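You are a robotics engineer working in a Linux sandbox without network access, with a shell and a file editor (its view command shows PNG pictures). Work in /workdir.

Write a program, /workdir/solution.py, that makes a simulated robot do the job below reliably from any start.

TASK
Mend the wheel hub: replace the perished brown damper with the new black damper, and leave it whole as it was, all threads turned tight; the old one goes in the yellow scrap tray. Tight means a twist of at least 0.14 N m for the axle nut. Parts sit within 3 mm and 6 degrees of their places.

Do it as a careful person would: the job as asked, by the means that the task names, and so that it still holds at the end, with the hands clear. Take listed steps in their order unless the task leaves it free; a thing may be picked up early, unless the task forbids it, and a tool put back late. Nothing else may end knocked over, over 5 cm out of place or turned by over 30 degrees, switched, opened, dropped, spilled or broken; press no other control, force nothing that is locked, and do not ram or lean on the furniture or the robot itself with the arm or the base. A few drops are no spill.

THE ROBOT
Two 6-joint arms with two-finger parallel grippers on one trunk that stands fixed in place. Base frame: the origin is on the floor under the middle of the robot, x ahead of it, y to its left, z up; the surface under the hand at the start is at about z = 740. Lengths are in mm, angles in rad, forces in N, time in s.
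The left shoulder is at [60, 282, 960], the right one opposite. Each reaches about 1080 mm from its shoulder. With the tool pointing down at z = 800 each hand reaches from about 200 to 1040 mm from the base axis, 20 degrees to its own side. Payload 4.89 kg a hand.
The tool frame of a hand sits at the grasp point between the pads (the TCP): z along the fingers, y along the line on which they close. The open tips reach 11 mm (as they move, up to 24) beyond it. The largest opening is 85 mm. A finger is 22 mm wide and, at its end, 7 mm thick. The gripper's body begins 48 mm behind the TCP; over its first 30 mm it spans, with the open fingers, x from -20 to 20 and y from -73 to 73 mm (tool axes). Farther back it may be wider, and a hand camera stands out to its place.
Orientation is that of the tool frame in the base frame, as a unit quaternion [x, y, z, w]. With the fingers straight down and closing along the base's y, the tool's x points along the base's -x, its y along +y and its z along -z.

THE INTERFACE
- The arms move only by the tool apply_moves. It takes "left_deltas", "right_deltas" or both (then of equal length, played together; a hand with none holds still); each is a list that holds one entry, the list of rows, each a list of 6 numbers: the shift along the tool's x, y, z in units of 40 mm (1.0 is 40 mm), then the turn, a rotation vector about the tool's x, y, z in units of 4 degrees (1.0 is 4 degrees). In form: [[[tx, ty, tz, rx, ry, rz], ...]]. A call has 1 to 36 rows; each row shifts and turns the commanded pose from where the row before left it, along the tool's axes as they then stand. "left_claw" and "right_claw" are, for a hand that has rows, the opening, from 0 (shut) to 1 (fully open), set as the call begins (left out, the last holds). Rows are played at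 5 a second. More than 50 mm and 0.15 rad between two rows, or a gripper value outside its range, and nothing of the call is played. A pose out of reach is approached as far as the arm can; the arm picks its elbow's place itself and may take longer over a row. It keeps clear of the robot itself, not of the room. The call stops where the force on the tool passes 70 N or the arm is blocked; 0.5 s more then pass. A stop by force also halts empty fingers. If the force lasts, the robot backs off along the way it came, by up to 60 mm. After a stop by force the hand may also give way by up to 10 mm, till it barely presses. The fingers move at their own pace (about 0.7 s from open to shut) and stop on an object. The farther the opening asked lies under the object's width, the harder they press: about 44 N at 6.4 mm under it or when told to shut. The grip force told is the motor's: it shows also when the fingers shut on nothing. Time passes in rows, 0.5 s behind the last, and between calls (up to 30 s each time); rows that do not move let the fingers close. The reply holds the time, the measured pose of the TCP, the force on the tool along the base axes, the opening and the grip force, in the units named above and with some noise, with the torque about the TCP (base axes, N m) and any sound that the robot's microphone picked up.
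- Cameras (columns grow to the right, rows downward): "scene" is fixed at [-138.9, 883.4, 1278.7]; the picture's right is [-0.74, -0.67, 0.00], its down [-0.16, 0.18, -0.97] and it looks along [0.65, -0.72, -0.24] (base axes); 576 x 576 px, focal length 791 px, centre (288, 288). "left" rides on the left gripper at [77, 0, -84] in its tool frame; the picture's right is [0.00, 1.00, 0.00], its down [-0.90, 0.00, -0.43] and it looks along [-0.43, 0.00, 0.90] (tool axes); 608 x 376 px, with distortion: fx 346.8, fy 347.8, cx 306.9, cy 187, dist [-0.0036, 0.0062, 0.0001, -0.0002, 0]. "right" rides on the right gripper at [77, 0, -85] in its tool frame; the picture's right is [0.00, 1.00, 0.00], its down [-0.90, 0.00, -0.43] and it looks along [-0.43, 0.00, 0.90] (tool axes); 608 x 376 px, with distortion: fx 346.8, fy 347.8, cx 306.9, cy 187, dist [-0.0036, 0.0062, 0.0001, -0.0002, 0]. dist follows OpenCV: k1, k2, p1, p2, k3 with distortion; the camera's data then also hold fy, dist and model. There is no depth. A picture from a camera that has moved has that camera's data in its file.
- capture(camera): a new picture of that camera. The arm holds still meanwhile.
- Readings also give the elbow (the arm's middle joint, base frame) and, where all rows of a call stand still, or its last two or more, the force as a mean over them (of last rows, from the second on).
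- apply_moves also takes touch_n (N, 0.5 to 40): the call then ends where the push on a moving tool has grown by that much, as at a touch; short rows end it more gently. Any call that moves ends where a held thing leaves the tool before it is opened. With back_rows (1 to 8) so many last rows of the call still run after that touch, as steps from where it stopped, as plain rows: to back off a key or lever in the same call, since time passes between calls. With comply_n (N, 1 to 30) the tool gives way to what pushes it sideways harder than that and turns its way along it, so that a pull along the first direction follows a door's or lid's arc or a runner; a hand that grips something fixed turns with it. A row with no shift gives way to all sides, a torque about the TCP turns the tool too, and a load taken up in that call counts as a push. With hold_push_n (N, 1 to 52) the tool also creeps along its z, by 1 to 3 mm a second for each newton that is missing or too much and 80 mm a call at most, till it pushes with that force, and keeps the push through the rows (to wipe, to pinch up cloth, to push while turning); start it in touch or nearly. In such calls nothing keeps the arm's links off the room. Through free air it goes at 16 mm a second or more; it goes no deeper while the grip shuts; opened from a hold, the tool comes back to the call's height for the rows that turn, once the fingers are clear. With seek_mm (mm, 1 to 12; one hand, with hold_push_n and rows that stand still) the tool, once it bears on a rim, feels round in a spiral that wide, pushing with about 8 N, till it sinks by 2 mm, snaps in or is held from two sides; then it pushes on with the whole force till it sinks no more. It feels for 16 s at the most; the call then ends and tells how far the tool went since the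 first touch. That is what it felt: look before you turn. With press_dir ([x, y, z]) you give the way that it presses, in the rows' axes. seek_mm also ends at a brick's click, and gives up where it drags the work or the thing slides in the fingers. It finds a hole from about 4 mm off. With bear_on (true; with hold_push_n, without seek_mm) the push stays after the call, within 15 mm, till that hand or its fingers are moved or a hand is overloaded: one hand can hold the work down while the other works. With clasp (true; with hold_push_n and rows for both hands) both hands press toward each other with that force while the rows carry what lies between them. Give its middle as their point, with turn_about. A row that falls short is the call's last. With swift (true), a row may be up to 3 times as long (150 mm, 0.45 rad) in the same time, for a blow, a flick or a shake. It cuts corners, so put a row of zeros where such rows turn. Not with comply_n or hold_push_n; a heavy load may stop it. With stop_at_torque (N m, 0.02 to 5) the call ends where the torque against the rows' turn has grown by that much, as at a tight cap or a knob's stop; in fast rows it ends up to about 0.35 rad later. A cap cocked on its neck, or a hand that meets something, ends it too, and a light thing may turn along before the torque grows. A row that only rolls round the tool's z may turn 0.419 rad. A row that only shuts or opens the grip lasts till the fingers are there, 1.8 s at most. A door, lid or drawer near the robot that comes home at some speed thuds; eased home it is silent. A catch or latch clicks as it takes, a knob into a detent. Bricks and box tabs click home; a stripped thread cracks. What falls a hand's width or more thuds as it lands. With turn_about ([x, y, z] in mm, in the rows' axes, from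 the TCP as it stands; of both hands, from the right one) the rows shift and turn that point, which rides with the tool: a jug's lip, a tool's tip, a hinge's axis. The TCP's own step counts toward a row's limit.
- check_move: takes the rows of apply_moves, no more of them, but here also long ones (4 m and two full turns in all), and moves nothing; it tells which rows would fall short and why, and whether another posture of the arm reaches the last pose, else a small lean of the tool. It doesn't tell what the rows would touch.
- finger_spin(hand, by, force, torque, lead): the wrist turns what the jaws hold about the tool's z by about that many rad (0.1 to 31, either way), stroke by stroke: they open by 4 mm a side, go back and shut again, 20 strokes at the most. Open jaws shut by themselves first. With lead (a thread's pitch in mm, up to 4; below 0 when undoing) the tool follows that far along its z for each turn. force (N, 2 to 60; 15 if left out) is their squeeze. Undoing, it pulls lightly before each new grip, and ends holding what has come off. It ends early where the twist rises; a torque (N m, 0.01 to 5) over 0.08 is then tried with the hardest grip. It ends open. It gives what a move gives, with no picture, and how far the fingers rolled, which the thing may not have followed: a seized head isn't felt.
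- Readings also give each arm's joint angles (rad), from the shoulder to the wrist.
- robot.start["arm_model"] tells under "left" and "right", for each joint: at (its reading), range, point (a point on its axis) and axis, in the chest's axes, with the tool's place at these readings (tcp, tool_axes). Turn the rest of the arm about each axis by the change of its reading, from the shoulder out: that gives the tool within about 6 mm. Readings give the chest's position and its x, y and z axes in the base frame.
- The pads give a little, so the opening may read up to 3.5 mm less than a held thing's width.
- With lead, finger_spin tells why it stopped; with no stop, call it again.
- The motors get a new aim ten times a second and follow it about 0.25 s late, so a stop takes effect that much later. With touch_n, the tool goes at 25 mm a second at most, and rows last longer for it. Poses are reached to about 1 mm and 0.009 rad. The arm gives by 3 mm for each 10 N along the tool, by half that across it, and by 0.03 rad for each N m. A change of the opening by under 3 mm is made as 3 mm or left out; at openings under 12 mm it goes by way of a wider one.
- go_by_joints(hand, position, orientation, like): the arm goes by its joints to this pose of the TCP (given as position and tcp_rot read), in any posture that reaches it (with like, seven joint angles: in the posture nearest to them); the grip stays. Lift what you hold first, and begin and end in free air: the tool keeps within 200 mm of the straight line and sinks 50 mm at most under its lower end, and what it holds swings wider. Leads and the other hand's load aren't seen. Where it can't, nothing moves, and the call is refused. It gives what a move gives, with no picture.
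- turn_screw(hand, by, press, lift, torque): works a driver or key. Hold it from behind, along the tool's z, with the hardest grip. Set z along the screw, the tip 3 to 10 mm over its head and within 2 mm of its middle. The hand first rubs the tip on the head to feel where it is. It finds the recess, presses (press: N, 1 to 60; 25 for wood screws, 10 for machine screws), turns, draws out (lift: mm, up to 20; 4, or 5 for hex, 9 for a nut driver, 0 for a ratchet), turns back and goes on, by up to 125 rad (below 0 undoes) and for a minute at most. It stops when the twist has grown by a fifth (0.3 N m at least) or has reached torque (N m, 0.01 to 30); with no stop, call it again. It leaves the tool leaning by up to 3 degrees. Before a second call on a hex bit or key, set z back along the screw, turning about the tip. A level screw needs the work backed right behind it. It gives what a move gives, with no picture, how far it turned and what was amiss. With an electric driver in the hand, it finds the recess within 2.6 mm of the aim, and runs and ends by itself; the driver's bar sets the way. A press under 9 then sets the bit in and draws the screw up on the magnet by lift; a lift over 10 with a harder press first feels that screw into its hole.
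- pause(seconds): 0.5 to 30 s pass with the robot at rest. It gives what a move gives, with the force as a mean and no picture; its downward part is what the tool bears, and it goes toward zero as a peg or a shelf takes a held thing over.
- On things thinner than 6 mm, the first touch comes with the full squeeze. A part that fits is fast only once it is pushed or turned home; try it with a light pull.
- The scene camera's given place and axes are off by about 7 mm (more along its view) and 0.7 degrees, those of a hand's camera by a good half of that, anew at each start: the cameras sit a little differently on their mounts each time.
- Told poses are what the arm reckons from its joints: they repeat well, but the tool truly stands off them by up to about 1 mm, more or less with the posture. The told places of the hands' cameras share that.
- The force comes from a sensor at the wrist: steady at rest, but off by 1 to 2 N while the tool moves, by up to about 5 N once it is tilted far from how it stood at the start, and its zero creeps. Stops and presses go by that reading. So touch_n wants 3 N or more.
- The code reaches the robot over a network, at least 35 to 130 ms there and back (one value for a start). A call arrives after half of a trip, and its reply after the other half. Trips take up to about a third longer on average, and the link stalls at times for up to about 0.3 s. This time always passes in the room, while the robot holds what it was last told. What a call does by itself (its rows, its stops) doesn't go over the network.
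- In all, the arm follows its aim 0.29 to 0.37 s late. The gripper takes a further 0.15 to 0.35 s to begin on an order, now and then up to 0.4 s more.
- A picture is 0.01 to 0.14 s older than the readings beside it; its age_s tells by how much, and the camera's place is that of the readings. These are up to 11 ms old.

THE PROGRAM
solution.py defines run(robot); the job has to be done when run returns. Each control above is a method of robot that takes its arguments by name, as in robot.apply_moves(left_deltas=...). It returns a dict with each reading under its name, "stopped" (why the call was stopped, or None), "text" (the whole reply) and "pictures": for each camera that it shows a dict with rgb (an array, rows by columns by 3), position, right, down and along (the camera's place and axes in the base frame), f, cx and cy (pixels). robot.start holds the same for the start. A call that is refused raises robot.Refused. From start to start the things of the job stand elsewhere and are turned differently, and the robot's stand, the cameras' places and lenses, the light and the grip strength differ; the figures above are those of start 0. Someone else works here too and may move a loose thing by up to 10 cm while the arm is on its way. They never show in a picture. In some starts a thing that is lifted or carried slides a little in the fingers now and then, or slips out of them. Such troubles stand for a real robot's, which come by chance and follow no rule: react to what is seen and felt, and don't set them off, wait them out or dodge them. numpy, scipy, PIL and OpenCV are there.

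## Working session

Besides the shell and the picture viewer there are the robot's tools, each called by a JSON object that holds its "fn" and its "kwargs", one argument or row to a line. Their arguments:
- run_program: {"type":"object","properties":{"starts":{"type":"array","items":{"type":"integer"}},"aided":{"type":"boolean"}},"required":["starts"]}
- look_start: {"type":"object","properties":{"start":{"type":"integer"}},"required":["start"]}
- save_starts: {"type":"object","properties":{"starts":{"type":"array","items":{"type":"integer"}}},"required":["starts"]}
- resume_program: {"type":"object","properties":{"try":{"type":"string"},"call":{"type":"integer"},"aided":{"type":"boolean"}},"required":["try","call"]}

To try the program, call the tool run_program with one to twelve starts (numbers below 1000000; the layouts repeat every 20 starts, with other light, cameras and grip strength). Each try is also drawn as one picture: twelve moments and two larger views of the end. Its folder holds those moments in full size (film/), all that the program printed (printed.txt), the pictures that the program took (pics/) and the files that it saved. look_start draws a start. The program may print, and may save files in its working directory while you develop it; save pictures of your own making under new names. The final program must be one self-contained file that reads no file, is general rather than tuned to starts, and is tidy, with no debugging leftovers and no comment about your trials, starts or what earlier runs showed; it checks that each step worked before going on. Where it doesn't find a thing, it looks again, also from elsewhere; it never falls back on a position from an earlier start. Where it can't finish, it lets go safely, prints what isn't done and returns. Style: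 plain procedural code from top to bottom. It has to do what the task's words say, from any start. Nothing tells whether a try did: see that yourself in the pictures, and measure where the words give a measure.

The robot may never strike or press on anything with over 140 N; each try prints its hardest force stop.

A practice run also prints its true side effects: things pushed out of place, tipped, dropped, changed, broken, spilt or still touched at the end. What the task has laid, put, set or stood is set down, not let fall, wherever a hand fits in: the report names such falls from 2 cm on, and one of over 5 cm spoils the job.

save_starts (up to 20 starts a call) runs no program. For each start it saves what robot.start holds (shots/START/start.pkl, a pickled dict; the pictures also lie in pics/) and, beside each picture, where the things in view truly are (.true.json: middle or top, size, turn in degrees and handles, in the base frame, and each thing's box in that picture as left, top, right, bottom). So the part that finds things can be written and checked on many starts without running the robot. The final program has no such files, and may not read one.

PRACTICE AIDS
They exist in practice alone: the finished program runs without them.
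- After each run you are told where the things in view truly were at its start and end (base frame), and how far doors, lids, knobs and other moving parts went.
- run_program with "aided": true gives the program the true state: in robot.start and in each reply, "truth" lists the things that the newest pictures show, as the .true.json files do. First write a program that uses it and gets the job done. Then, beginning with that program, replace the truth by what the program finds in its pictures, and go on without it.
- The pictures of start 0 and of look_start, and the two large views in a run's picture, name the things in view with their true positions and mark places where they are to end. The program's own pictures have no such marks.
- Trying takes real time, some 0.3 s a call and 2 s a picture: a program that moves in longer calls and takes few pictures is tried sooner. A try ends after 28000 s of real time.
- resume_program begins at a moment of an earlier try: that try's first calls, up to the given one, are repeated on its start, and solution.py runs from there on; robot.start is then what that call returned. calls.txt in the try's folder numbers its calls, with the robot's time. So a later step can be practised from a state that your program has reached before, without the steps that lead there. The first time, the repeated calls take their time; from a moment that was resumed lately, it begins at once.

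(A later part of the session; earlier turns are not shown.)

{"fn": "run_program", "kwargs": {
  "starts": [41,44,47,52,55,58],
  "aided": true
}}

```text
start 41: the program ran to its end; ended at 28 s after 20 calls; force stops 0; side effects: none; picture: runs/016_start41/film.png
truly, at the start (base frame, mm): black damper middle [309.0, 96.0, 753.0], turned 145.0 degrees; sprocket carrier middle [487.0, 205.0, 836.0], turned -90.0 degrees; dust cover middle [487.0, 205.0, 867.0], turned -90.0 degrees; axle spacer middle [487.0, 205.0, 882.0], turned -90.0 degrees; thick washer middle [487.0, 205.0, 893.0], turned -90.0 degrees; axle nut middle [487.0, 205.0, 900.0], turned -90.0 degrees; hub scrap top [515.0, 25.0, 744.0], turned -176.0 degrees; leaflet middle [722.0, 276.0, 873.0], turned -89.0 degrees; yellow scrap tray middle [515.0, 25.0, 757.0], turned -176.0 degrees; ribbed board middle [347.0, 405.0, 748.0], turned -90.0 degrees
truly, at the end (base frame, mm): black damper middle [309.0, 96.0, 753.0], turned 145.0 degrees; sprocket carrier middle [487.0, 205.0, 836.0], turned -90.0 degrees; dust cover middle [487.0, 205.0, 867.0], turned -90.0 degrees; axle spacer middle [487.0, 205.0, 882.0], turned -90.0 degrees; thick washer middle [487.0, 205.0, 893.0], turned -90.0 degrees; axle nut middle [487.0, 205.0, 900.0], turned -90.0 degrees; hub scrap top [515.0, 25.0, 744.0], turned -176.0 degrees; yellow scrap tray middle [515.0, 25.0, 757.0], turned -176.0 degrees; leaflet middle [722.0, 276.0, 873.0], turned -89.0 degrees; green roller middle [437.0, -370.0, 758.0], turned -90.0 degrees; green roller middle [437.0, -300.0, 758.0], turned -90.0 degrees
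=_time.process_time(); r=f(*a,**k); s=fmt(a,r,sys._getframe(1).f_code.co_name)
                               ~^^^^^^^^
  File "solution.py", line 680, in seen_at
    return match(pic, name, resting_poses(name, place), reach)
  File "solution.py", line 1271, in _g
    t0=_time.process_time(); r=f(*a,**k); s=fmt(a,r,sys._getframe(1).f_code.co_name)
                               ~^^^^^^^^
  File "solution.py", line 476, in match
    scores = agreement(pic, name, place, axes, project(pic, middle + moves) - project(pic, middle))
  File "solution.py", line 445, in agreement
    lost = name in fallen | missing and (toppled or apart(place, home(name)[0]) > 8)
                                                                 ~~~~^^^^^^
  File "solution.py", line 215, in home
    return at_height(place, THINGS[name]['seat']), axes
                            ~~~~~~~~~~~~^^^^^^^^
KeyError: 'seat'

t 27.7 21 search new damper; 26 search tray

start 44: the program ran to its end; ended at 26 s after 20 calls; force stops 0; side effects: none; picture: runs/016_start44/film.png
truly, at the start (base frame, mm): black damper middle [544.0, -48.0, 753.0], turned -31.0 degrees; black damper middle [649.0, 105.0, 815.0], turned -180.0 degrees; sprocket carrier middle [687.0, 105.0, 836.0], turned -90.0 degrees; dust cover middle [687.0, 105.0, 867.0], turned -90.0 degrees; axle spacer middle [687.0, 105.0, 882.0], turned -90.0 degrees; thick washer middle [687.0, 105.0, 893.0], turned -90.0 degrees; axle nut middle [687.0, 105.0, 900.0], turned -90.0 degrees; perished brown damper middle [687.0, 67.0, 815.0], turned -90.0 degrees; hub scrap top [727.0, -145.0, 744.0], turned -90.0 degrees; ribbed board middle [547.0, 305.0, 748.0], turned -90.0 degrees; yellow scrap tray middle [727.0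, -145.0, 757.0], turned -90.0 degrees; green roller middle [572.0, -400.0, 758.0], turned -90.0 degrees; green roller middle [637.0, -400.0, 758.0], turned -90.0 degrees
truly, at the end (base frame, mm): black damper middle [544.0, -48.0, 753.0], turned -31.0 degrees; black damper middle [649.0, 105.0, 815.0], turned -180.0 degrees; sprocket carrier middle [687.0, 105.0, 836.0], turned -90.0 degrees; dust cover middle [687.0, 105.0, 867.0], turned -90.0 degrees; axle spacer middle [687.0, 105.0, 882.0], turned -90.0 degrees; thick washer middle [687.0, 105.0, 893.0], turned -90.0 degrees; axle nut middle [687.0, 105.0, 900.0], turned -90.0 degrees; perished brown damper middle [687.0, 67.0, 815.0], turned -90.0 degrees; hub scrap top [727.0, -145.0, 744.0], turned -90.0 degrees; yellow scrap tray middle [727.0, -145.0, 757.0], turned -90.0 degrees; leaflet middle [928.0, 118.0, 873.0], turned -91.0 degrees; green roller middle [572.0, -470.0, 758.0], turned -90.0 degrees
=_time.process_time(); r=f(*a,**k); s=fmt(a,r,sys._getframe(1).f_code.co_name)
                               ~^^^^^^^^
  File "solution.py", line 680, in seen_at
    return match(pic, name, resting_poses(name, place), reach)
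  File "solution.py", line 1271, in _g
    t0=_time.process_time(); r=f(*a,**k); s=fmt(a,r,sys._getframe(1).f_code.co_name)
                               ~^^^^^^^^
  File "solution.py", line 476, in match
    scores = agreement(pic, name, place, axes, project(pic, middle + moves) - project(pic, middle))
  File "solution.py", line 445, in agreement
    lost = name in fallen | missing and (toppled or apart(place, home(name)[0]) > 8)
                                                                 ~~~~^^^^^^
  File "solution.py", line 215, in home
    return at_height(place, THINGS[name]['seat']), axes
                            ~~~~~~~~~~~~^^^^^^^^
KeyError: 'seat'

t 26.3 20 search new damper; 25 search tray

start 47: the program ran to its end; ended at 27 s after 20 calls; force stops 0; side effects: none; picture: runs/016_start47/film.png
truly, at the start (base frame, mm): black damper middle [449.0, -12.0, 753.0], turned -59.0 degrees; sprocket carrier middle [637.0, 155.0, 836.0], turned -90.0 degrees; dust cover middle [637.0, 155.0, 867.0], turned -90.0 degrees; axle spacer middle [637.0, 155.0, 882.0], turned -90.0 degrees; thick washer middle [637.0, 155.0, 893.0], turned -90.0 degrees; axle nut middle [637.0, 155.0, 900.0], turned -90.0 degrees; hub scrap top [677.0, -95.0, 744.0], turned -90.0 degrees; ribbed board middle [497.0, 355.0, 748.0], turned -90.0 degrees; leaflet middle [857.0, 259.0, 873.0], turned -83.0 degrees
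truly, at the end (base frame, mm): black damper middle [449.0, -12.0, 753.0], turned -59.0 degrees; sprocket carrier middle [637.0, 155.0, 836.0], turned -90.0 degrees; dust cover middle [637.0, 155.0, 867.0], turned -90.0 degrees; axle spacer middle [637.0, 155.0, 882.0], turned -90.0 degrees; thick washer middle [637.0, 155.0, 893.0], turned -90.0 degrees; axle nut middle [637.0, 155.0, 900.0], turned -90.0 degrees; hub scrap top [677.0, -95.0, 744.0], turned -90.0 degrees; yellow scrap tray middle [677.0, -95.0, 757.0], turned -90.0 degrees; leaflet middle [857.0, 259.0, 873.0], turned -83.0 degrees; green roller middle [522.0, -420.0, 758.0], turned -90.0 degrees
=_time.process_time(); r=f(*a,**k); s=fmt(a,r,sys._getframe(1).f_code.co_name)
                               ~^^^^^^^^
  File "solution.py", line 680, in seen_at
    return match(pic, name, resting_poses(name, place), reach)
  File "solution.py", line 1271, in _g
    t0=_time.process_time(); r=f(*a,**k); s=fmt(a,r,sys._getframe(1).f_code.co_name)
                               ~^^^^^^^^
  File "solution.py", line 476, in match
    scores = agreement(pic, name, place, axes, project(pic, middle + moves) - project(pic, middle))
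  File "solution.py", line 445, in agreement
    lost = name in fallen | missing and (toppled or apart(place, home(name)[0]) > 8)
                                                                 ~~~~^^^^^^
  File "solution.py", line 215, in home
    return at_height(place, THINGS[name]['seat']), axes
                            ~~~~~~~~~~~~^^^^^^^^
KeyError: 'seat'

t 27.3 20 search new damper; 26 search tray

start 52: the program ran to its end; ended at 28 s after 20 calls; force stops 0; side effects: none; picture: runs/016_start52/film.png
truly, at the start (base frame, mm): black damper middle [365.0, 121.0, 753.0], turned -37.0 degrees; sprocket carrier middle [537.0, 305.0, 836.0], turned -90.0 degrees; dust cover middle [537.0, 305.0, 867.0], turned -90.0 degrees; axle spacer middle [537.0, 305.0, 882.0], turned -90.0 degrees; thick washer middle [537.0, 305.0, 893.0], turned -90.0 degrees; axle nut middle [537.0, 305.0, 900.0], turned -90.0 degrees; hub scrap top [514.0, 95.0, 744.0], turned -87.0 degrees; ribbed board middle [397.0, 505.0, 748.0], turned -90.0 degrees; yellow scrap tray middle [514.0, 95.0, 757.0], turned -87.0 degrees; green roller middle [487.0, -200.0, 758.0], turned -90.0 degrees; green roller middle [422.0, -200.0, 758.0], turned -90.0 degrees; green roller middle [552.0, -200.0, 758.0], turned -90.0 degrees
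truly, at the end (base frame, mm): black damper middle [365.0, 121.0, 753.0], turned -37.0 degrees; sprocket carrier middle [537.0, 305.0, 836.0], turned -90.0 degrees; dust cover middle [537.0, 305.0, 867.0], turned -90.0 degrees; axle spacer middle [537.0, 305.0, 882.0], turned -90.0 degrees; thick washer middle [537.0, 305.0, 893.0], turned -90.0 degrees; axle nut middle [537.0, 305.0, 900.0], turned -90.0 degrees; hub scrap top [514.0, 95.0, 744.0], turned -87.0 degrees; yellow scrap tray middle [514.0, 95.0, 757.0], turned -87.0 degrees; leaflet middle [768.0, 375.0, 873.0], turned -92.0 degrees; white slide middle [402.0, -585.0, 757.0], turned 0.0 degrees; white slide middle [402.0, -635.0, 757.0], turned 0.0 degrees
=_time.process_time(); r=f(*a,**k); s=fmt(a,r,sys._getframe(1).f_code.co_name)
                               ~^^^^^^^^
  File "solution.py", line 680, in seen_at
    return match(pic, name, resting_poses(name, place), reach)
  File "solution.py", line 1271, in _g
    t0=_time.process_time(); r=f(*a,**k); s=fmt(a,r,sys._getframe(1).f_code.co_name)
                               ~^^^^^^^^
  File "solution.py", line 476, in match
    scores = agreement(pic, name, place, axes, project(pic, middle + moves) - project(pic, middle))
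  File "solution.py", line 445, in agreement
    lost = name in fallen | missing and (toppled or apart(place, home(name)[0]) > 8)
                                                                 ~~~~^^^^^^
  File "solution.py", line 215, in home
    return at_height(place, THINGS[name]['seat']), axes
                            ~~~~~~~~~~~~^^^^^^^^
KeyError: 'seat'

t 27.6 21 search new damper; 26 search tray

start 55: the program ran to its end; ended at 29 s after 20 calls; force stops 0; side effects: none; picture: runs/016_start55/film.png
truly, at the start (base frame, mm): black damper middle [460.0, 45.0, 753.0], turned 94.0 degrees; sprocket carrier middle [587.0, 205.0, 836.0], turned -90.0 degrees; dust cover middle [587.0, 205.0, 867.0], turned -90.0 degrees; axle spacer middle [587.0, 205.0, 882.0], turned -90.0 degrees; thick washer middle [587.0, 205.0, 893.0], turned -90.0 degrees; axle nut middle [587.0, 205.0, 900.0], turned -90.0 degrees; hub scrap top [627.0, -45.0, 744.0], turned -90.0 degrees; leaflet middle [808.0, 322.0, 873.0], turned -91.0 degrees; ribbed board middle [447.0, 405.0, 748.0], turned -90.0 degrees; yellow scrap tray middle [627.0, -45.0, 757.0], turned -90.0 degrees; green roller middle [472.0, -300.0, 758.0], turned -90.0 degrees
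truly, at the end (base frame, mm): black damper middle [460.0, 45.0, 753.0], turned 94.0 degrees; sprocket carrier middle [587.0, 205.0, 836.0], turned -90.0 degrees; dust cover middle [587.0, 205.0, 867.0], turned -90.0 degrees; axle spacer middle [587.0, 205.0, 882.0], turned -90.0 degrees; thick washer middle [587.0, 205.0, 893.0], turned -90.0 degrees; axle nut middle [587.0, 205.0, 900.0], turned -90.0 degrees; hub scrap top [627.0, -45.0, 744.0], turned -90.0 degrees; yellow scrap tray middle [627.0, -45.0, 757.0], turned -90.0 degrees
=_time.process_time(); r=f(*a,**k); s=fmt(a,r,sys._getframe(1).f_code.co_name)
                               ~^^^^^^^^
  File "solution.py", line 680, in seen_at
    return match(pic, name, resting_poses(name, place), reach)
  File "solution.py", line 1271, in _g
    t0=_time.process_time(); r=f(*a,**k); s=fmt(a,r,sys._getframe(1).f_code.co_name)
                               ~^^^^^^^^
  File "solution.py", line 476, in match
    scores = agreement(pic, name, place, axes, project(pic, middle + moves) - project(pic, middle))
  File "solution.py", line 445, in agreement
    lost = name in fallen | missing and (toppled or apart(place, home(name)[0]) > 8)
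                                                                 ~~~~^^^^^^
  File "solution.py", line 215, in home
    return at_height(place, THINGS[name]['seat']), axes
                            ~~~~~~~~~~~~^^^^^^^^
KeyError: 'seat'

t 28.6 20 search new damper; 26 search tray

start 58: the program ran to its end; ended at 26 s after 20 calls; force stops 0; side effects: none; picture: runs/016_start58/film.png
truly, at the start (base frame, mm): black damper middle [608.0, -118.0, 753.0], turned -157.0 degrees; sprocket carrier middle [787.0, 105.0, 836.0], turned -90.0 degrees; dust cover middle [787.0, 105.0, 867.0], turned -90.0 degrees; axle spacer middle [787.0, 105.0, 882.0], turned -90.0 degrees; thick washer middle [787.0, 105.0, 893.0], turned -90.0 degrees; axle nut middle [787.0, 105.0, 900.0], turned -90.0 degrees; hub scrap top [827.0, -145.0, 744.0], turned -90.0 degrees; ribbed board middle [647.0, 305.0, 748.0], turned -90.0 degrees
truly, at the end (base frame, mm): black damper middle [608.0, -118.0, 753.0], turned -157.0 degrees; sprocket carrier middle [787.0, 105.0, 836.0], turned -90.0 degrees; dust cover middle [787.0, 105.0, 867.0], turned -90.0 degrees; hub scrap top [827.0, -145.0, 744.0], turned -90.0 degrees; yellow scrap tray middle [827.0, -145.0, 757.0], turned -90.0 degrees; leaflet middle [997.0, 176.0, 873.0], turned -87.0 degrees
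=_time.process_time(); r=f(*a,**k); s=fmt(a,r,sys._getframe(1).f_code.co_name)
                               ~^^^^^^^^
  File "solution.py", line 680, in seen_at
    return match(pic, name, resting_poses(name, place), reach)
  File "solution.py", line 1271, in _g
    t0=_time.process_time(); r=f(*a,**k); s=fmt(a,r,sys._getframe(1).f_code.co_name)
                               ~^^^^^^^^
  File "solution.py", line 476, in match
    scores = agreement(pic, name, place, axes, project(pic, middle + moves) - project(pic, middle))
  File "solution.py", line 445, in agreement
    lost = name in fallen | missing and (toppled or apart(place, home(name)[0]) > 8)
                                                                 ~~~~^^^^^^
  File "solution.py", line 215, in home
    return at_height(place, THINGS[name]['seat']), axes
                            ~~~~~~~~~~~~^^^^^^^^
KeyError: 'seat'

t 25.9 19 search new damper; 24 search tray
```

```bash
cd /workdir; ls; ls dev dev/src; cat dev/build.sh; wc -l dev/src/*; cat dev/src/10_head.py dev/src/20_models.py
```

```text
dev
pics
runs
shots
solution.py
start0
dev:
aided.py
aided_full.py
base.py
build.sh
cal.pkl
cal2.pkl
data.py
e1.py
e2.py
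e3.py
e4.py
e5.py
geo.py
geo2.py
lg.py
mont.py
off.py
old_camera.py
pre.py
shim.py
src
src_v1
sub.py
t_cg.py
t_close.py
t_d.py
t_d2.py
t_d3.py
t_f.py
t_hand.py
t_reg.py
t_s2.py
t_search.py
t_tr.py
tags.py
v1_shim.py
x_drop.py
x_pitch.py

dev/src:
10_head.py
20_models.py
30_camera.py
40_motion.py
50_find.py
60_handle.py
70_job.py
#!/bin/bash
cd /workdir; cat dev/src/*.py > solution.py
[ "$1" = final ] || cat $1 dev/shim.py >> solution.py
python3 -m pyflakes solution.py 2>/dev/null; python3 -c "exec(open('/workdir/solution.py').read())"; wc -l solution.py; awk 'length>120{print FILENAME": "FNR}' dev/src/*.py
  106 dev/src/10_head.py
  155 dev/src/20_models.py
  225 dev/src/30_camera.py
   93 dev/src/40_motion.py
  156 dev/src/50_find.py
  400 dev/src/60_handle.py
   67 dev/src/70_job.py
 1202 total
"""Mends the wheel hub with the left arm: strips it, swaps the brown damper for the black one, rebuilds it.

Lengths are in mm and angles in degrees. A pose is a pair: a place and a matrix of axes."""
import cv2
import numpy as np
from scipy.spatial.transform import Rotation

# Heights of the bench and of the hub's faces, and the axle's thread.
BENCH = 740.0
TRAY_FLOOR, PLATE, HUB_FACE, SPROCKET = BENCH + 4, BENCH + 8, BENCH + 78, BENCH + 100.5
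THREAD_START, AXLE_TOP = BENCH + 162.5, BENCH + 170
TRAVEL, OVERVIEW = BENCH + 220, BENCH + 320
LEAD = 1.25
POCKET_RADIUS = 38.0
LEAFLET = 100.0         # how far behind the axle the leaflet begins to slope up
TWIST = 0.22            # N m, safely over what counts as tight
SURE = 0.38             # the agreement with a picture from which a thing counts as seen

# For each thing: its colour, its size seen from above, its height, the turn after which it looks the same,
# its width in the grip, how far over its foot the finger tips go, and the height of its foot in the hub.
THINGS = {
    'nut': dict(colour='grey', size=21, height=9.6, repeat=60, width=19, bite=1.5, seat=BENCH + 154.7),
    'washer': dict(colour='yellow', size=30, height=3.7, repeat=0, width=30, bite=0.6, seat=BENCH + 151),
    'spacer': dict(colour='grey', size=22, height=18, repeat=0, width=22, bite=2.3, seat=BENCH + 133),
    'cover': dict(colour='black', size=42, height=12, repeat=0, width=42, bite=1.8, seat=BENCH + 121),
    'carrier': dict(colour='grey', size=152, height=50, repeat=90, width=42, bite=34.3, seat=BENCH + 71),
    'old damper': dict(colour='brown', size=44, height=26, repeat=360, width=50, bite=17.8, seat=BENCH + 62),
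    'new damper': dict(colour='black', size=44, height=26, repeat=360, width=50, bite=17.8, seat=BENCH + 62),
    'tray': dict(colour='yellow', size=140, height=35, repeat=180),
}

# The parts on the axle from the top down, each with the place beside the hub near which it is laid.
STACK = {'nut': (-45, 165), 'washer': (20, 165), 'spacer': (-45, 222), 'cover': (30, 224), 'carrier': (-10, 320)}
KEYED = ('carrier', 'old damper', 'new damper')     # these go in only when rightly turned

# How a fallen thing may lie other than upright, as turns about z, x and y, and the things that have no upper side.
DAMPER_FACES = [(0, 0, 90), (0, 0, 180), (0, 0, 270), (-22, -90, 0), (22, 90, 0)]
TOPPLED = {'nut': [(0, 0, 90)], 'spacer': [(0, 0, 90)], 'cover': [(0, 0, 90), (0, 0, 180)],
           'old damper': DAMPER_FACES, 'new damper': DAMPER_FACES}
REVERSIBLE = ('nut', 'washer', 'spacer')
LOOK_ALIKES = {'nut': 'spacer', 'spacer': 'nut', 'cover': 'new damper', 'new damper': 'cover'}
PITCH_RANGE = (-50, 59)     # how far the hand can pitch close to the bench; its camera rises as the angle grows

# Colours as log(red / green) and log(green / blue), less those of the bench.
HUES = {'green': (0, 0), 'grey': (0.19, -0.14), 'brown': (0.31, 0.0), 'yellow': (0.35, 0.55), 'red': (0.9, -0.05)}
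OPPONENT = np.array([[0.33, 0.33, 0.33], [1.2, -1.2, 0], [0.4, 0.4, -0.8]], np.float32).T

UP = np.array([0.0, 0.0, 1.0])
DOWN = np.diag([-1.0, 1.0, -1.0])
ARM_AXIS = np.array([60.0, 420.0])

now = {}                # the robot's newest readings
mount = np.zeros(6)     # how far the left camera sits off its told place and axes
known = {}              # the pose in which the hub and each thing were last seen or left
mounted = set()         # the things that sit in the hub
fallen = set()          # the things that have slipped out of the fingers, and may lie any way up
missing = set()         # the things that have to be searched for


# ---------------------------------------------------------------- geometry

def turn_by(degrees):
    return Rotation.from_rotvec(np.radians(degrees)).as_matrix()


def turn_of(axes):
    return np.degrees(Rotation.from_matrix(axes).as_rotvec())


def wrap(angle, period=360):
    return (angle + period / 2) % period - period / 2


def yaw_of(axes):
    """How far the axes are turned about the vertical."""
    return np.degrees(np.arctan2(axes[1, 0] - axes[0, 1], axes[0, 0] + axes[1, 1]))


def tilt_of(axes):
    return np.degrees(np.arccos(np.clip(axes[2, 2], -1, 1)))


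def at_height(place, z):
    return np.array([place[0], place[1], z], float)


def apart(a, b):
    """The level distance between places."""
    return np.linalg.norm(np.asarray(a)[..., :2] - np.asarray(b)[..., :2], axis=-1)


def grid(middle, reach, step):
    """A level square of places around the middle."""
    line = np.arange(-reach, reach + 1, step)
    return middle + np.stack(np.meshgrid(line, line, [0.0], indexing='ij'), -1)[:, :, 0]


def tool(hand='left'):
    return np.array(now[hand + '_position'], float), Rotation.from_quat(now[hand + '_tcp_rot']).as_matrix()


def tip(opening):
    """How far the finger tips reach beyond the TCP."""
    return 11 + 57.15 * (np.sqrt(1 - (opening / 114.3 - 0.103) ** 2) - 0.767)


# ---------------------------------------------------------------- shapes of the things

def ring(radius, corners=32, middle=(0, 0), phase=0):
    angles = np.radians(phase + np.arange(corners) * 360 / corners)
    return np.array(middle[:2]) + radius * np.c_[np.cos(angles), np.sin(angles)]


def rim(outline, z, step=1.5):
    """Points along a level outline, each with the edge's direction."""
    points = []
    for a, b in zip(outline, np.roll(outline, -1, 0)):
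        length = np.linalg.norm(b - a)
        count = max(1, round(length / step))
        points += [[*(a + (b - a) * (i + 0.5) / count), z, *((b - a) / length), 0] for i in range(count)]
    return np.array(points)


def uprights(corners, foot, top):
    """Points up the upright edges at these corners, each with the edge's direction."""
    return np.reshape([[x, y, z, *UP] for x, y in corners for z in np.arange(foot + 1, top, 1.5)], (-1, 6))


def shape(edges, solids, face, walls=()):
    """A thing's edges, convex solids, points that show its colour, and the solids whose sides stand out.

    Its origin is the middle of its foot."""
    return dict(edges=np.vstack(edges), solids=solids, face=np.vstack(face)[:, :3], walls=walls)


def make_shapes():
    hexagon = ring(11.05, 6, phase=30)
    teeth = np.vstack([np.array([[68.5, -3.2], [76.5, -1.7], [76.5, 1.7], [68.5, 3.2]]) @ turn_by(UP * angle)[:2, :2].T
                       for angle in range(0, 360, 10)])
    foot, body, top = ([(np.array([[-x, slot], [x, slot], [x, long], [-x, short]]) * [1, side])[::side]
                        for side in (1, -1)]
                       for x, slot, short, long in
                       ((10.8, 4.5, 15.8, 25), (11.8, 4.4, 16, 25.6), (11.2, 6.1, 15.4, 25)))
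    web = np.array([[-11, -5], [11, -5], [11, 5], [-11, 5]])
    blocks = [(outline, 3, 23) for outline in body]
    damper = shape([rim(np.vstack([foot[0][2:], foot[1][:2]]), 0), rim(web, 5)] + [rim(outline, 26) for outline in top]
                   + [rim(outline, 23, 6) for outline in body],
                   blocks + [(outline, 0, 26) for outline in top] + [(web * [1, 3], 0, 3), (web, 0, 5)],
                   [rim(ring(5, 12, (1, y)), 20) for y in (-12, 12)], blocks)
    border = ring(12, 32, phase=5.6)
    border = border + np.sign(border) * [53, 43]
    shapes = {
        'plate': shape([rim(ring(90.2 * 2 ** 0.5, 4, phase=45), 6.3, 4)],
                       [(ring(79), 20, 101), (ring(22), 100, 170)], [rim(ring(115, 4, phase=45), 6, 8)]),
        'nut': shape([rim(hexagon, 9.6, 1), rim(hexagon, 0, 2), rim(ring(6.1), 9.6), uprights(hexagon, 0, 9.6)],
                     [(hexagon, 0, 9.6)], [rim(ring(8), 6)]),
        'washer': shape([rim(ring(15, 64), 3.4), rim(ring(15), 0.3, 3), rim(ring(6.3), 3.4)],
                        [(ring(15), 0.3, 3.4)], [rim(ring(12), 3.7)]),
        'spacer': shape([rim(ring(10.8, 48), 17.4), rim(ring(11, 24), 0.6, 3), rim(ring(6.4), 17.4)],
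                        [(ring(11), 0.6, 17.4)], [rim(ring(8.5), 14)], [(ring(11), 0.6, 17.4)]),
        'cover': shape([rim(ring(21, 64), 0), rim(ring(21), 8.5, 4), rim(ring(17.9, 64), 12), rim(ring(6.3), 12),
                        rim(ring(6.3), 0)],
                       [(ring(21), 0, 8.5), (ring(17.9), 8.5, 12)], [rim(ring(12), 8)], [(ring(21), 0, 8.5)]),
        'carrier': shape([rim(teeth, 29.5, 3), rim(ring(17.2, 48), 50), rim(ring(20.5, 48), 49)]
                         + [rim(ring(8.2, 40, middle), 29.5) for middle in ring(52, 4)],
                         [(ring(21), 29, 49)], [rim(ring(33), 29, 8), rim(ring(64), 29, 12)]),
        'old damper': damper,
        'new damper': damper,
        'tray': shape([rim(border, 35, 3), rim(border * 0.95, 0, 3)], [(border * 0.95, 0, 35)],
                      [rim(border * 0.93, 35, 8)]),
    }
    rise = {name: THINGS[name]['seat'] - BENCH for name in STACK}
    shapes['stack'] = shape([shapes[name]['edges'] + [0, 0, rise[name], 0, 0, 0]
                             for name in ('carrier', 'cover', 'washer')],
                            [(outline, z0 + rise[name], z1 + rise[name])
                             for name in STACK for outline, z0, z1 in shapes[name]['solids']], [rim(ring(13), 155)])
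    return shapes


SHAPES = make_shapes()


def hub_steps():
    """The hub as it now stands: round steps, each with its radius and the height of its top."""
    steps = [(70, BENCH + 68), (62, HUB_FACE), (6.5, AXLE_TOP)]
    return steps + ([(76, SPROCKET - 2.5), (21, SPROCKET + 18.5)] if 'carrier' in mounted else [])


def bolts():
    """The places of the four bolts in the corners of the hub's plate."""
    return ring(107, 4, known['hub'][0], 45 + yaw_of(known['hub'][1]))


def pockets():
    """The poses of the four dampers in the hub."""
    hub, axes = known['hub']
    turns = [turn_by(UP * angle) @ axes for angle in range(0, 360, 90)]
    return [(at_height(hub, THINGS['old damper']['seat']) + POCKET_RADIUS * each[:, 0], each) for each in turns]


def post(radius, middle, foot, top):
    """The corners of an upright cylinder."""
    return np.array([[x, y, z] for x, y in ring(radius, 24, middle) for z in (foot, top)])


def in_leaflet(points):
    """Which points lie in or under the leaflet that slopes up behind the hub, or near the wall behind that."""
    x, y, z = np.moveaxis(points - known['hub'][0], -1, 0)
    return (x - z > LEAFLET) & (y > -230) | (x > 2.5 * LEAFLET)


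def home(name):
    """The pose of the thing when it sits in the hub."""
    place, axes = known['pocket' if 'damper' in name and 'pocket' in known else 'hub']
    return at_height(place, THINGS[name]['seat']), axes


def inside(name, place, half):
    """Whether the place lies within a rectangle that is centred on the named thing and turned like it."""
    return name in known and bool(np.all(np.abs((place - known[name][0]) @ known[name][1])[:2] < half))


def levels(name, place):
    """The heights at which the thing can rest at this place."""
    if name == 'tray':
        return [BENCH]
    seat, distance = THINGS[name]['seat'], apart(place, known['hub'][0])
    if distance < 72 and apart(place, home(name)[0]) < 8:
        return {'nut': [seat, (seat + THREAD_START) / 2, THREAD_START], 'carrier': [seat, seat + 8, seat + 17],
                'old damper': [seat, seat + 8, HUB_FACE], 'new damper': [seat, seat + 8, HUB_FACE]}.get(name, [seat])
    if distance < 72:
        return [SPROCKET] if 'carrier' in mounted else [HUB_FACE, HUB_FACE + 10]
    if inside('tray', place, (62, 52)):
        return [TRAY_FLOOR]
    return [PLATE] if inside('hub', place, (90, 90)) else [BENCH]


def middle_of(name, pose):
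    return pose[0] + pose[1][:, 2] * THINGS[name]['height'] / 2


def lowest(name, pose):
    """The height of the thing's lowest point."""
    return pose[0][2] + min((SHAPES[name]['edges'][:, :3] @ pose[1][2]).min(), 0)


def lying(name, axes, place):
    """The pose in which the thing, turned like this, has its middle over the place and rests on it."""
    z = place[2] - lowest(name, (np.zeros(3), axes))
    return at_height(place - axes[:, 2] * THINGS[name]['height'] / 2, z), axes


def resting_poses(name, place):
    """Every way in which the thing may lie at this place."""
    ways = [turn_by(UP * yaw) for yaw in range(0, max(THINGS[name]['repeat'], 1), 2 if name == 'carrier' else 10)]
    if name in fallen and apart(place, known['hub'][0]) > 8:
        ways += [turn_by(UP * yaw) @ Rotation.from_euler('zxy', way, degrees=True).as_matrix()
                 for way in TOPPLED.get(name, []) for yaw in range(0, 360, 10)]
    return [lying(name, axes, at_height(place, z)) for z in levels(name, place) for axes in ways]
```

```bash
cd /workdir; cat dev/src/30_camera.py dev/src/40_motion.py
```

```text
# ---------------------------------------------------------------- pictures

def camera(pic, offset=None):
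    """The pose of a picture's camera, corrected for how it sits on its mount."""
    axes = np.array([pic['right'], pic['down'], pic['along']], float).T
    offset = mount if offset is None else offset
    return np.array(pic['position']) + axes @ offset[:3], axes @ turn_by(offset[3:])


def project(pic, points, offset=None):
    place, axes = camera(pic, offset)
    q = (points - place) @ axes
    depth = np.maximum(q[..., 2], 1.0)
    x, y = np.clip(q[..., 0] / depth, -2, 2), np.clip(q[..., 1] / depth, -2, 2)
    k1, k2, p1, p2, k3 = pic['dist']
    r2 = x * x + y * y
    gain = 1 + r2 * (k1 + r2 * (k2 + r2 * k3))
    u = x * gain + 2 * p1 * x * y + p2 * (r2 + 2 * x * x)
    v = y * gain + 2 * p2 * x * y + p1 * (r2 + 2 * y * y)
    return np.stack([pic['f'] * u + pic['cx'], pic['fy'] * v + pic['cy']], -1)


def sample(image, uv):
    """The image's values at any array of pixel places; zero outside the image."""
    flat = uv.reshape(-1, 2).astype(np.float32)
    block = np.resize(flat, (len(flat) // 512 + 1, 512, 2))
    values = cv2.remap(image, block, None, cv2.INTER_LINEAR)
    return values.reshape((-1,) + image.shape[2:])[:len(flat)].reshape(uv.shape[:-1] + image.shape[2:])


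def shows(pic, layer, points):
    """A layer of the picture at places in the room."""
    return sample(pic[layer], project(pic, points))


def clear_of(pic, bodies, margin=0):
    """A mask of the pixels that none of the convex bodies covers, each given by points."""
    mask = np.ones(np.shape(pic['rgb'])[:2], np.float32)
    for points in bodies:
        cv2.fillConvexPoly(mask, cv2.convexHull(project(pic, points).round().astype(np.int32)), 0)
    return cv2.erode(mask, np.ones((2 * margin + 1,) * 2))


def fingers():
    """The hand's own fingers, as boxes."""
    tcp, axes = tool()
    half, end = now['left_gripper_width'] / 2, tip(now['left_gripper_width'])
    margin = 0.7 if mount.any() else 5.0
    boxes = ((11, half, half + 8, end - 38, end), (11, half, half + 14, end - 42, end - 7),
             (20, half + 4, 72, -60, end - 38))
    return [tcp + np.array([[a, side * b, c] for a in (-x - margin, x + margin) for b in (y0 - margin, y1 + margin)
                            for c in (z0, z1 + margin)]) @ axes.T for side in (-1, 1) for x, y0, y1, z0, z1 in boxes]


def known_bodies():
    """The grey and black parts whose places are known, and the body of the hub."""
    if 'hub' not in known:
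        return [], []
    hub = known['hub'][0]
    poses = [(name, known[name]) for name in THINGS.keys() & known.keys() - fallen - missing
             if THINGS[name]['colour'] in ('grey', 'black') and (name != 'carrier' or name not in mounted)]
    if 'pocket' in known and 'carrier' not in mounted:
        poses += [('new damper', pose) for pose in pockets()]
    parts = [place + SHAPES[name]['edges'][:, :3] @ axes.T for name, (place, axes) in poses]
    parts += [post(7, bolt, PLATE, PLATE + 5) for bolt in bolts()] + [post(6, hub, SPROCKET, AXLE_TOP)]
    return parts, [post(radius + 2, hub, PLATE, top) for radius, top in hub_steps()]


def prepare(pic):
    """Adds layers to a picture: what the fingers leave free, a mask for each colour, and the run of its edges.

    'open' is what no known part covers; 'stray' is the grey that nothing known accounts for."""
    pic = dict(pic, image=cv2.GaussianBlur(np.asarray(pic['rgb'], np.float32), (0, 0), 0.7))
    seen = pic['seen'] = np.pad(clear_of(pic, fingers())[3:-3, 3:-3], 3)
    logs = np.log(cv2.GaussianBlur(pic['image'], (0, 0), 0.8) + 6)
    hue = logs[..., :2] - logs[..., 1:]
    bench = (hue[..., 1] - hue[..., 0] > 0.24) & (hue[..., 0] < 0.08) & (hue[..., 1] < 0.5)
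    bench_hue, light = np.array([-0.12, 0.24]), np.log(110)
    if bench.mean() > 0.03:
        bench_hue, light = np.median(hue[bench], 0), np.median(logs[bench, 1])
    nearest = np.argmin([((hue - bench_hue - value) ** 2).sum(-1) for value in HUES.values()], 0)
    for index, colour in enumerate(HUES):
        pic[colour] = (nearest == index) * seen
    pic['black'] = pic['grey'] * (logs[..., 1] < light - 0.35)
    parts, hub = known_bodies()
    pic['open'] = clear_of(pic, parts, 2)
    pic['stray'] = pic['grey'] * pic['open'] * clear_of(pic, hub, 2)
    channels = np.log(pic['image'] + 15) @ OPPONENT
    du, dv = cv2.Scharr(channels, -1, 1, 0) / 32, cv2.Scharr(channels, -1, 0, 1) / 32
    run_of_edges = cv2.GaussianBlur(np.dstack([(du * du - dv * dv).sum(-1), (2 * du * dv).sum(-1)]), (0, 0), 0.8)
    strength = np.linalg.norm(run_of_edges, axis=-1)
    around = cv2.GaussianBlur(strength, (0, 0), 3)
    pic['edges'] = run_of_edges * (seen / (strength + 0.3 * around + 0.025 ** 2))[..., None]
    return pic


def unexplained(pic, name):
    """The layer with the thing's colour, less what is known to have that colour too."""
    return pic['stray' if THINGS[name]['colour'] in ('grey', 'black') else THINGS[name]['colour']]


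def hidden(points, eye, solids):
    """Which points lie behind one of the convex upright solids, seen from the eye."""
    out = np.zeros(len(points), bool)
    for outline, z0, z1 in solids:
        side = np.roll(outline, -1, 0) - outline
        normals = np.c_[side[:, 1], -side[:, 0], np.zeros(len(side))] / np.linalg.norm(side, axis=1)[:, None]
        bounds = np.r_[(normals[:, :2] * outline).sum(1), z1, -z0] - 0.15
        normals = np.r_[normals, [UP, -UP]]
        rate = (eye - points) @ normals.T + 1e-9
        t = (bounds - points @ normals.T) / rate
        out |= np.where(rate < 0, t, 0).max(1) < np.where(rate > 0, t, 1).min(1)
    return out


def outline_in(pic, model, place, axes, offset=None):
    """The model's edge points that face the camera, with their pixels and their normals in the picture."""
    eye = camera(pic, offset)[0]
    own_eye = (eye - place) @ axes
    edges = [model['edges']]
    for outline, z0, z1 in model['walls']:
        side = np.roll(outline, -1, 0) - outline
        facing = ((own_eye[:2] - outline) * side[:, ::-1]) @ [1, -1] > 0
        edges.append(uprights(outline[facing != np.roll(facing, 1)], z0, z1))
    edges = np.vstack(edges)
    keep = ~hidden(edges[:, :3], own_eye, model['solids'])
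    if 'hub' in known:
        steps = [(ring(radius, 16, known['hub'][0]), BENCH + 20, top) for radius, top in hub_steps()]
        keep &= ~hidden(place + edges[:, :3] @ axes.T, eye, steps)
    points, tangents = edges[keep, :3], edges[keep, 3:]
    uv = project(pic, place + points @ axes.T, offset)
    along = project(pic, place + (points + 0.2 * tangents) @ axes.T, offset) - uv
    return points, uv, along[:, ::-1] * [1, -1] / (np.linalg.norm(along, axis=1)[:, None] + 1e-9)


def nearest_edges(pic, uv, normal, reach):
    """For each point, how far along its normal the best edge of the picture lies, and how clear it is."""
    steps = np.arange(-reach - 1.5, reach + 1.6, 0.5)
    line = uv[:, None] + steps[:, None] * normal[:, None]
    profile = sample(pic['image'], line)
    profile = profile / (profile.mean((1, 2), keepdims=True) + 15)
    change = np.linalg.norm((profile[:, 4:] - profile[:, :-4]) @ OPPONENT, axis=2)
    free = sample(pic['seen'], line) > 0.99
    change *= free[:, 4:] & free[:, :-4]
    a, b, c = change[:, :-2], change[:, 1:-1], change[:, 2:]
    steps = steps[3:-3]
    merit = np.sqrt(b) * ((b >= a) & (b >= c) & (a > 0) & (c > 0)) * np.exp(-0.5 * (steps / reach) ** 2)
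    best = np.arange(len(uv)), merit.argmax(1)
    a, b, c = a[best], b[best], c[best]
    shift = steps[best[1]] + 0.25 * np.clip((c - a) / (2 * b - a - c + 1e-6), -1, 1)
    return shift, np.clip((b - 0.03) / 0.1, 0, 1) * (merit[best] > 0)


def fit(views, posed, spread, reaches, start=None):
    """Changes a few values until the edges of each view's model lie on those of its picture.

    posed(values) gives the models' place, their axes and the camera's offset; spread tells how far from zero
    each value is likely to lie. Returns the values and the share of the edges that were met."""
    spread = np.array(spread, float)
    values, share = np.zeros(len(spread)) if start is None else start.copy(), 0.0
    for reach in reaches:
        slopes, gaps, met = [np.diag(1 / spread)], [-values / spread], []
        nudged = [posed(values + 0.01 * unit) for unit in np.eye(len(values))]
        for pic, model in views:
            points, uv, normal = outline_in(pic, model, *posed(values))
            shift, clear = nearest_edges(pic, uv, normal, reach)
            weight = np.sqrt(clear) / (1 + (3 * shift / reach) ** 2)
            slope = np.array([((project(pic, p + points @ a.T, o) - uv) * normal).sum(1) for p, a, o in nudged])
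            slopes.append(100 * slope.T * weight[:, None])
            gaps.append(shift * weight)
            met.extend((clear * (np.abs(shift) < 1.2))[sample(pic['seen'], uv) > 0.99])
        values += np.linalg.lstsq(np.vstack(slopes), np.concatenate(gaps), rcond=None)[0]
        share = sum(met) / max(len(met), 20)
    return values, share


def agreement(pic, name, place, axes, shifts):
    """How well the picture bears out the thing in this pose, from 0 to 1, for each shift of it in pixels.

    Its colour and its edges have to show. A lost thing also has to be none of the known ones and to stand out from
    what is around it, and it needs more proof where it is toppled or lies grey on grey."""
    model, colour = SHAPES[name], THINGS[name]['colour']
    toppled = tilt_of(axes) > 45
    lost = name in fallen | missing and (toppled or apart(place, home(name)[0]) > 8)
    face = project(pic, place + model['face'] @ axes.T) + shifts[:, None]
    coloured = sample(pic[colour], face) * (sample(pic['open'], face) if lost else 1)
    scores = np.clip(0.3 + coloured.sum(1) / (sample(pic['seen'], face).sum(1) + 1), 0, 1)
    worth = scores > (0.6 if lost else 0)
    uv, normal = outline_in(pic, model, place, axes)[1:] if worth.any() else ((), ())
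    if len(uv) < 10:
        return 0 * scores
    wanted = np.c_[normal[:, 0] ** 2 - normal[:, 1] ** 2, 2 * normal[:, 0] * normal[:, 1]]
    edges = uv + shifts[worth, None]
    count = np.maximum(sample(pic['seen'], edges).sum(1), max(0.7 * len(uv), 0.3 * len(model['edges'])))
    scores[worth] *= sample(pic['edges'], edges).reshape(len(edges), -1) @ wanted.ravel() / count
    if lost and lowest(name, (place, axes)) < BENCH + 40:
        outward = normal * np.sign(((uv - uv.mean(0)) * normal).sum(1))[:, None]
        outermost = (uv * outward).sum(1) > (outward @ uv.T).max(1) - 1.5
        around = sample(unexplained(pic, name), (edges + 4 * outward)[:, outermost])
        scores[worth] *= np.clip(1.2 - 2.5 * around.sum(1) / (outermost.sum() + 1), 0, 1)
    elif lost and colour == 'grey':
        scores *= 0.75
    return scores * worth * (0.85 if toppled else 1)


def match(pic, name, poses, reach, spread=(3, 3, 0.01, 0.01, 0.01, 5)):
    """The best pose of the thing within a level reach of any of the poses, after its agreement with the picture.

    spread tells how far the last fit may shift and turn it."""
    tried = []
    for place, axes in poses:
        middle = middle_of(name, (place, axes))
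        step = 2.2 * np.linalg.norm(middle - camera(pic)[0]) / pic['f']
        moves = grid(np.zeros(3), step * (reach // step), step).reshape(-1, 3)
        scores = agreement(pic, name, place, axes, project(pic, middle + moves) - project(pic, middle))
        tried.append((scores.max(), place + moves[scores.argmax()], axes))
    results = []
    for _, place, axes in sorted(tried, key=lambda entry: -entry[0])[:3 + len(poses) // 40]:
        values, _ = fit([(pic, SHAPES[name])], lambda v: (place + v[:3], turn_by(v[3:]) @ axes, None),
                        spread, (6, 5, 4, 3, 2, 2))
        pose = place + values[:3], turn_by(values[3:]) @ axes
        results.append((agreement(pic, name, *pose, np.zeros((1, 2)))[0], pose))
    return max(results, key=lambda entry: entry[0])


# ---------------------------------------------------------------- moving the hand

def pointing(yaw, pitch=0.0):
    """The tool's axes with the fingers down, pitched about the line on which they close, then turned."""
    return turn_by(UP * yaw) @ turn_by([0, pitch, 0]) @ DOWN


def wrist_angle(place, axes):
    """Where the left wrist's last joint stands, within its range of 170 each way, at this pose of the tool."""
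    x, y = place[:2] - ARM_AXIS
    return wrap(yaw_of(axes @ DOWN) + np.degrees(np.arctan2(-y, x) - np.arcsin(134 / max(np.hypot(x, y), 150))))


def leaning(place):
    """The outward lean that the tool needs to reach a far place; none for a near one."""
    out = at_height(place[:2] - ARM_AXIS, 0)
    angle = np.degrees(np.arcsin(np.clip((np.linalg.norm(out) - 890) / 242, 0, 0.7)))
    return turn_by(angle * np.cross(out, UP) / np.linalg.norm(out))


def play(robot, rows, opening=None, hand='left', **options):
    """Plays the rows; tells whether they all ran."""
    if opening is not None:
        options[hand + '_claw'] = float(min(opening / 85, 1))
    rows = np.array(rows, float).tolist()
    for first in range(0, len(rows), 36):
        now.update(robot.apply_moves(**{hand + '_deltas': [rows[first:first + 36]]}, **options))
        if now['stopped']:
            return False
    return True


def grip(robot, opening):
    play(robot, np.zeros((1, 6)), opening)


def holding(width):
    return now['left_finger_force'] > 8 and abs(now['left_gripper_width'] - width) < 5


def shift(robot, way, step=45, hand='left', **options):
    count = max(int(np.ceil(np.linalg.norm(way) / step)), 1)
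    return play(robot, [[*(way @ tool(hand)[1] / count / 40), 0, 0, 0]] * count, hand=hand, **options)


def roll(robot, angle, step=22, **options):
    """Turns the hand about its fingers, anticlockwise as seen from above."""
    count = max(int(np.ceil(abs(angle) / step)), 1)
    return play(robot, [[0, 0, 0, 0, 0, -angle / count / 4]] * count, **options)


def move(robot, place, axes, step=45, **options):
    """Moves the tool straight to a pose, turning it the way round that its wrist allows."""
    start, before = tool()
    yaws = yaw_of(before @ DOWN), yaw_of(axes @ DOWN)
    tilts = [turn_of(turn_by(-UP * yaw) @ each @ DOWN) for yaw, each in zip(yaws, (before, axes))]
    by_wrist = wrist_angle(place, axes) - wrist_angle(start, before)
    swing = by_wrist + wrap(yaws[1] - yaws[0] - by_wrist)
    turn = abs(swing) + np.linalg.norm(tilts[1] - tilts[0])
    count = int(np.ceil(max(np.linalg.norm(place - start) / step, turn / 8, 1)))
    rows = []
    for part in np.arange(1, count + 1) / count:
        after = turn_by(UP * (yaws[0] + swing * part)) @ turn_by(tilts[0] + (tilts[1] - tilts[0]) * part) @ DOWN
        rows.append([*((place - start) @ before / count / 40), *(turn_of(before.T @ after) / 4)])
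        before = after
    return play(robot, rows, **options)


def aim(robot, place, axes, **options):
    """Moves the tool to a pose and trims what it misses it by."""
    for _ in range(3):
        if not move(robot, place, axes, 20, **options) or apart(tool()[0], place) < 0.6:
            return


def rise(robot, height, step=45):
    return tool()[0][2] > height - 2 or shift(robot, UP * (height - tool()[0][2]), step)


def is_at(place, axes):
    return np.linalg.norm(tool()[0] - place) < 1.5 and np.linalg.norm(turn_of(tool()[1].T @ axes)) < 1.5


def travel(robot, place, axes, opening):
    """Takes the empty hand to a pose, over everything unless it is nearly there; tells whether it got there."""
    start, before = tool()
    if np.linalg.norm(((place - start) @ before)[:2]) > 20 or np.linalg.norm(turn_of(before.T @ axes)) > 20:
        if not (rise(robot, TRAVEL) and move(robot, at_height(place, max(place[2], TRAVEL)), axes, opening=opening)):
            return False
    ready = is_at(place, axes) and abs(now['left_gripper_width'] - opening) < 3
    return ready or move(robot, place, axes, opening=opening)
```

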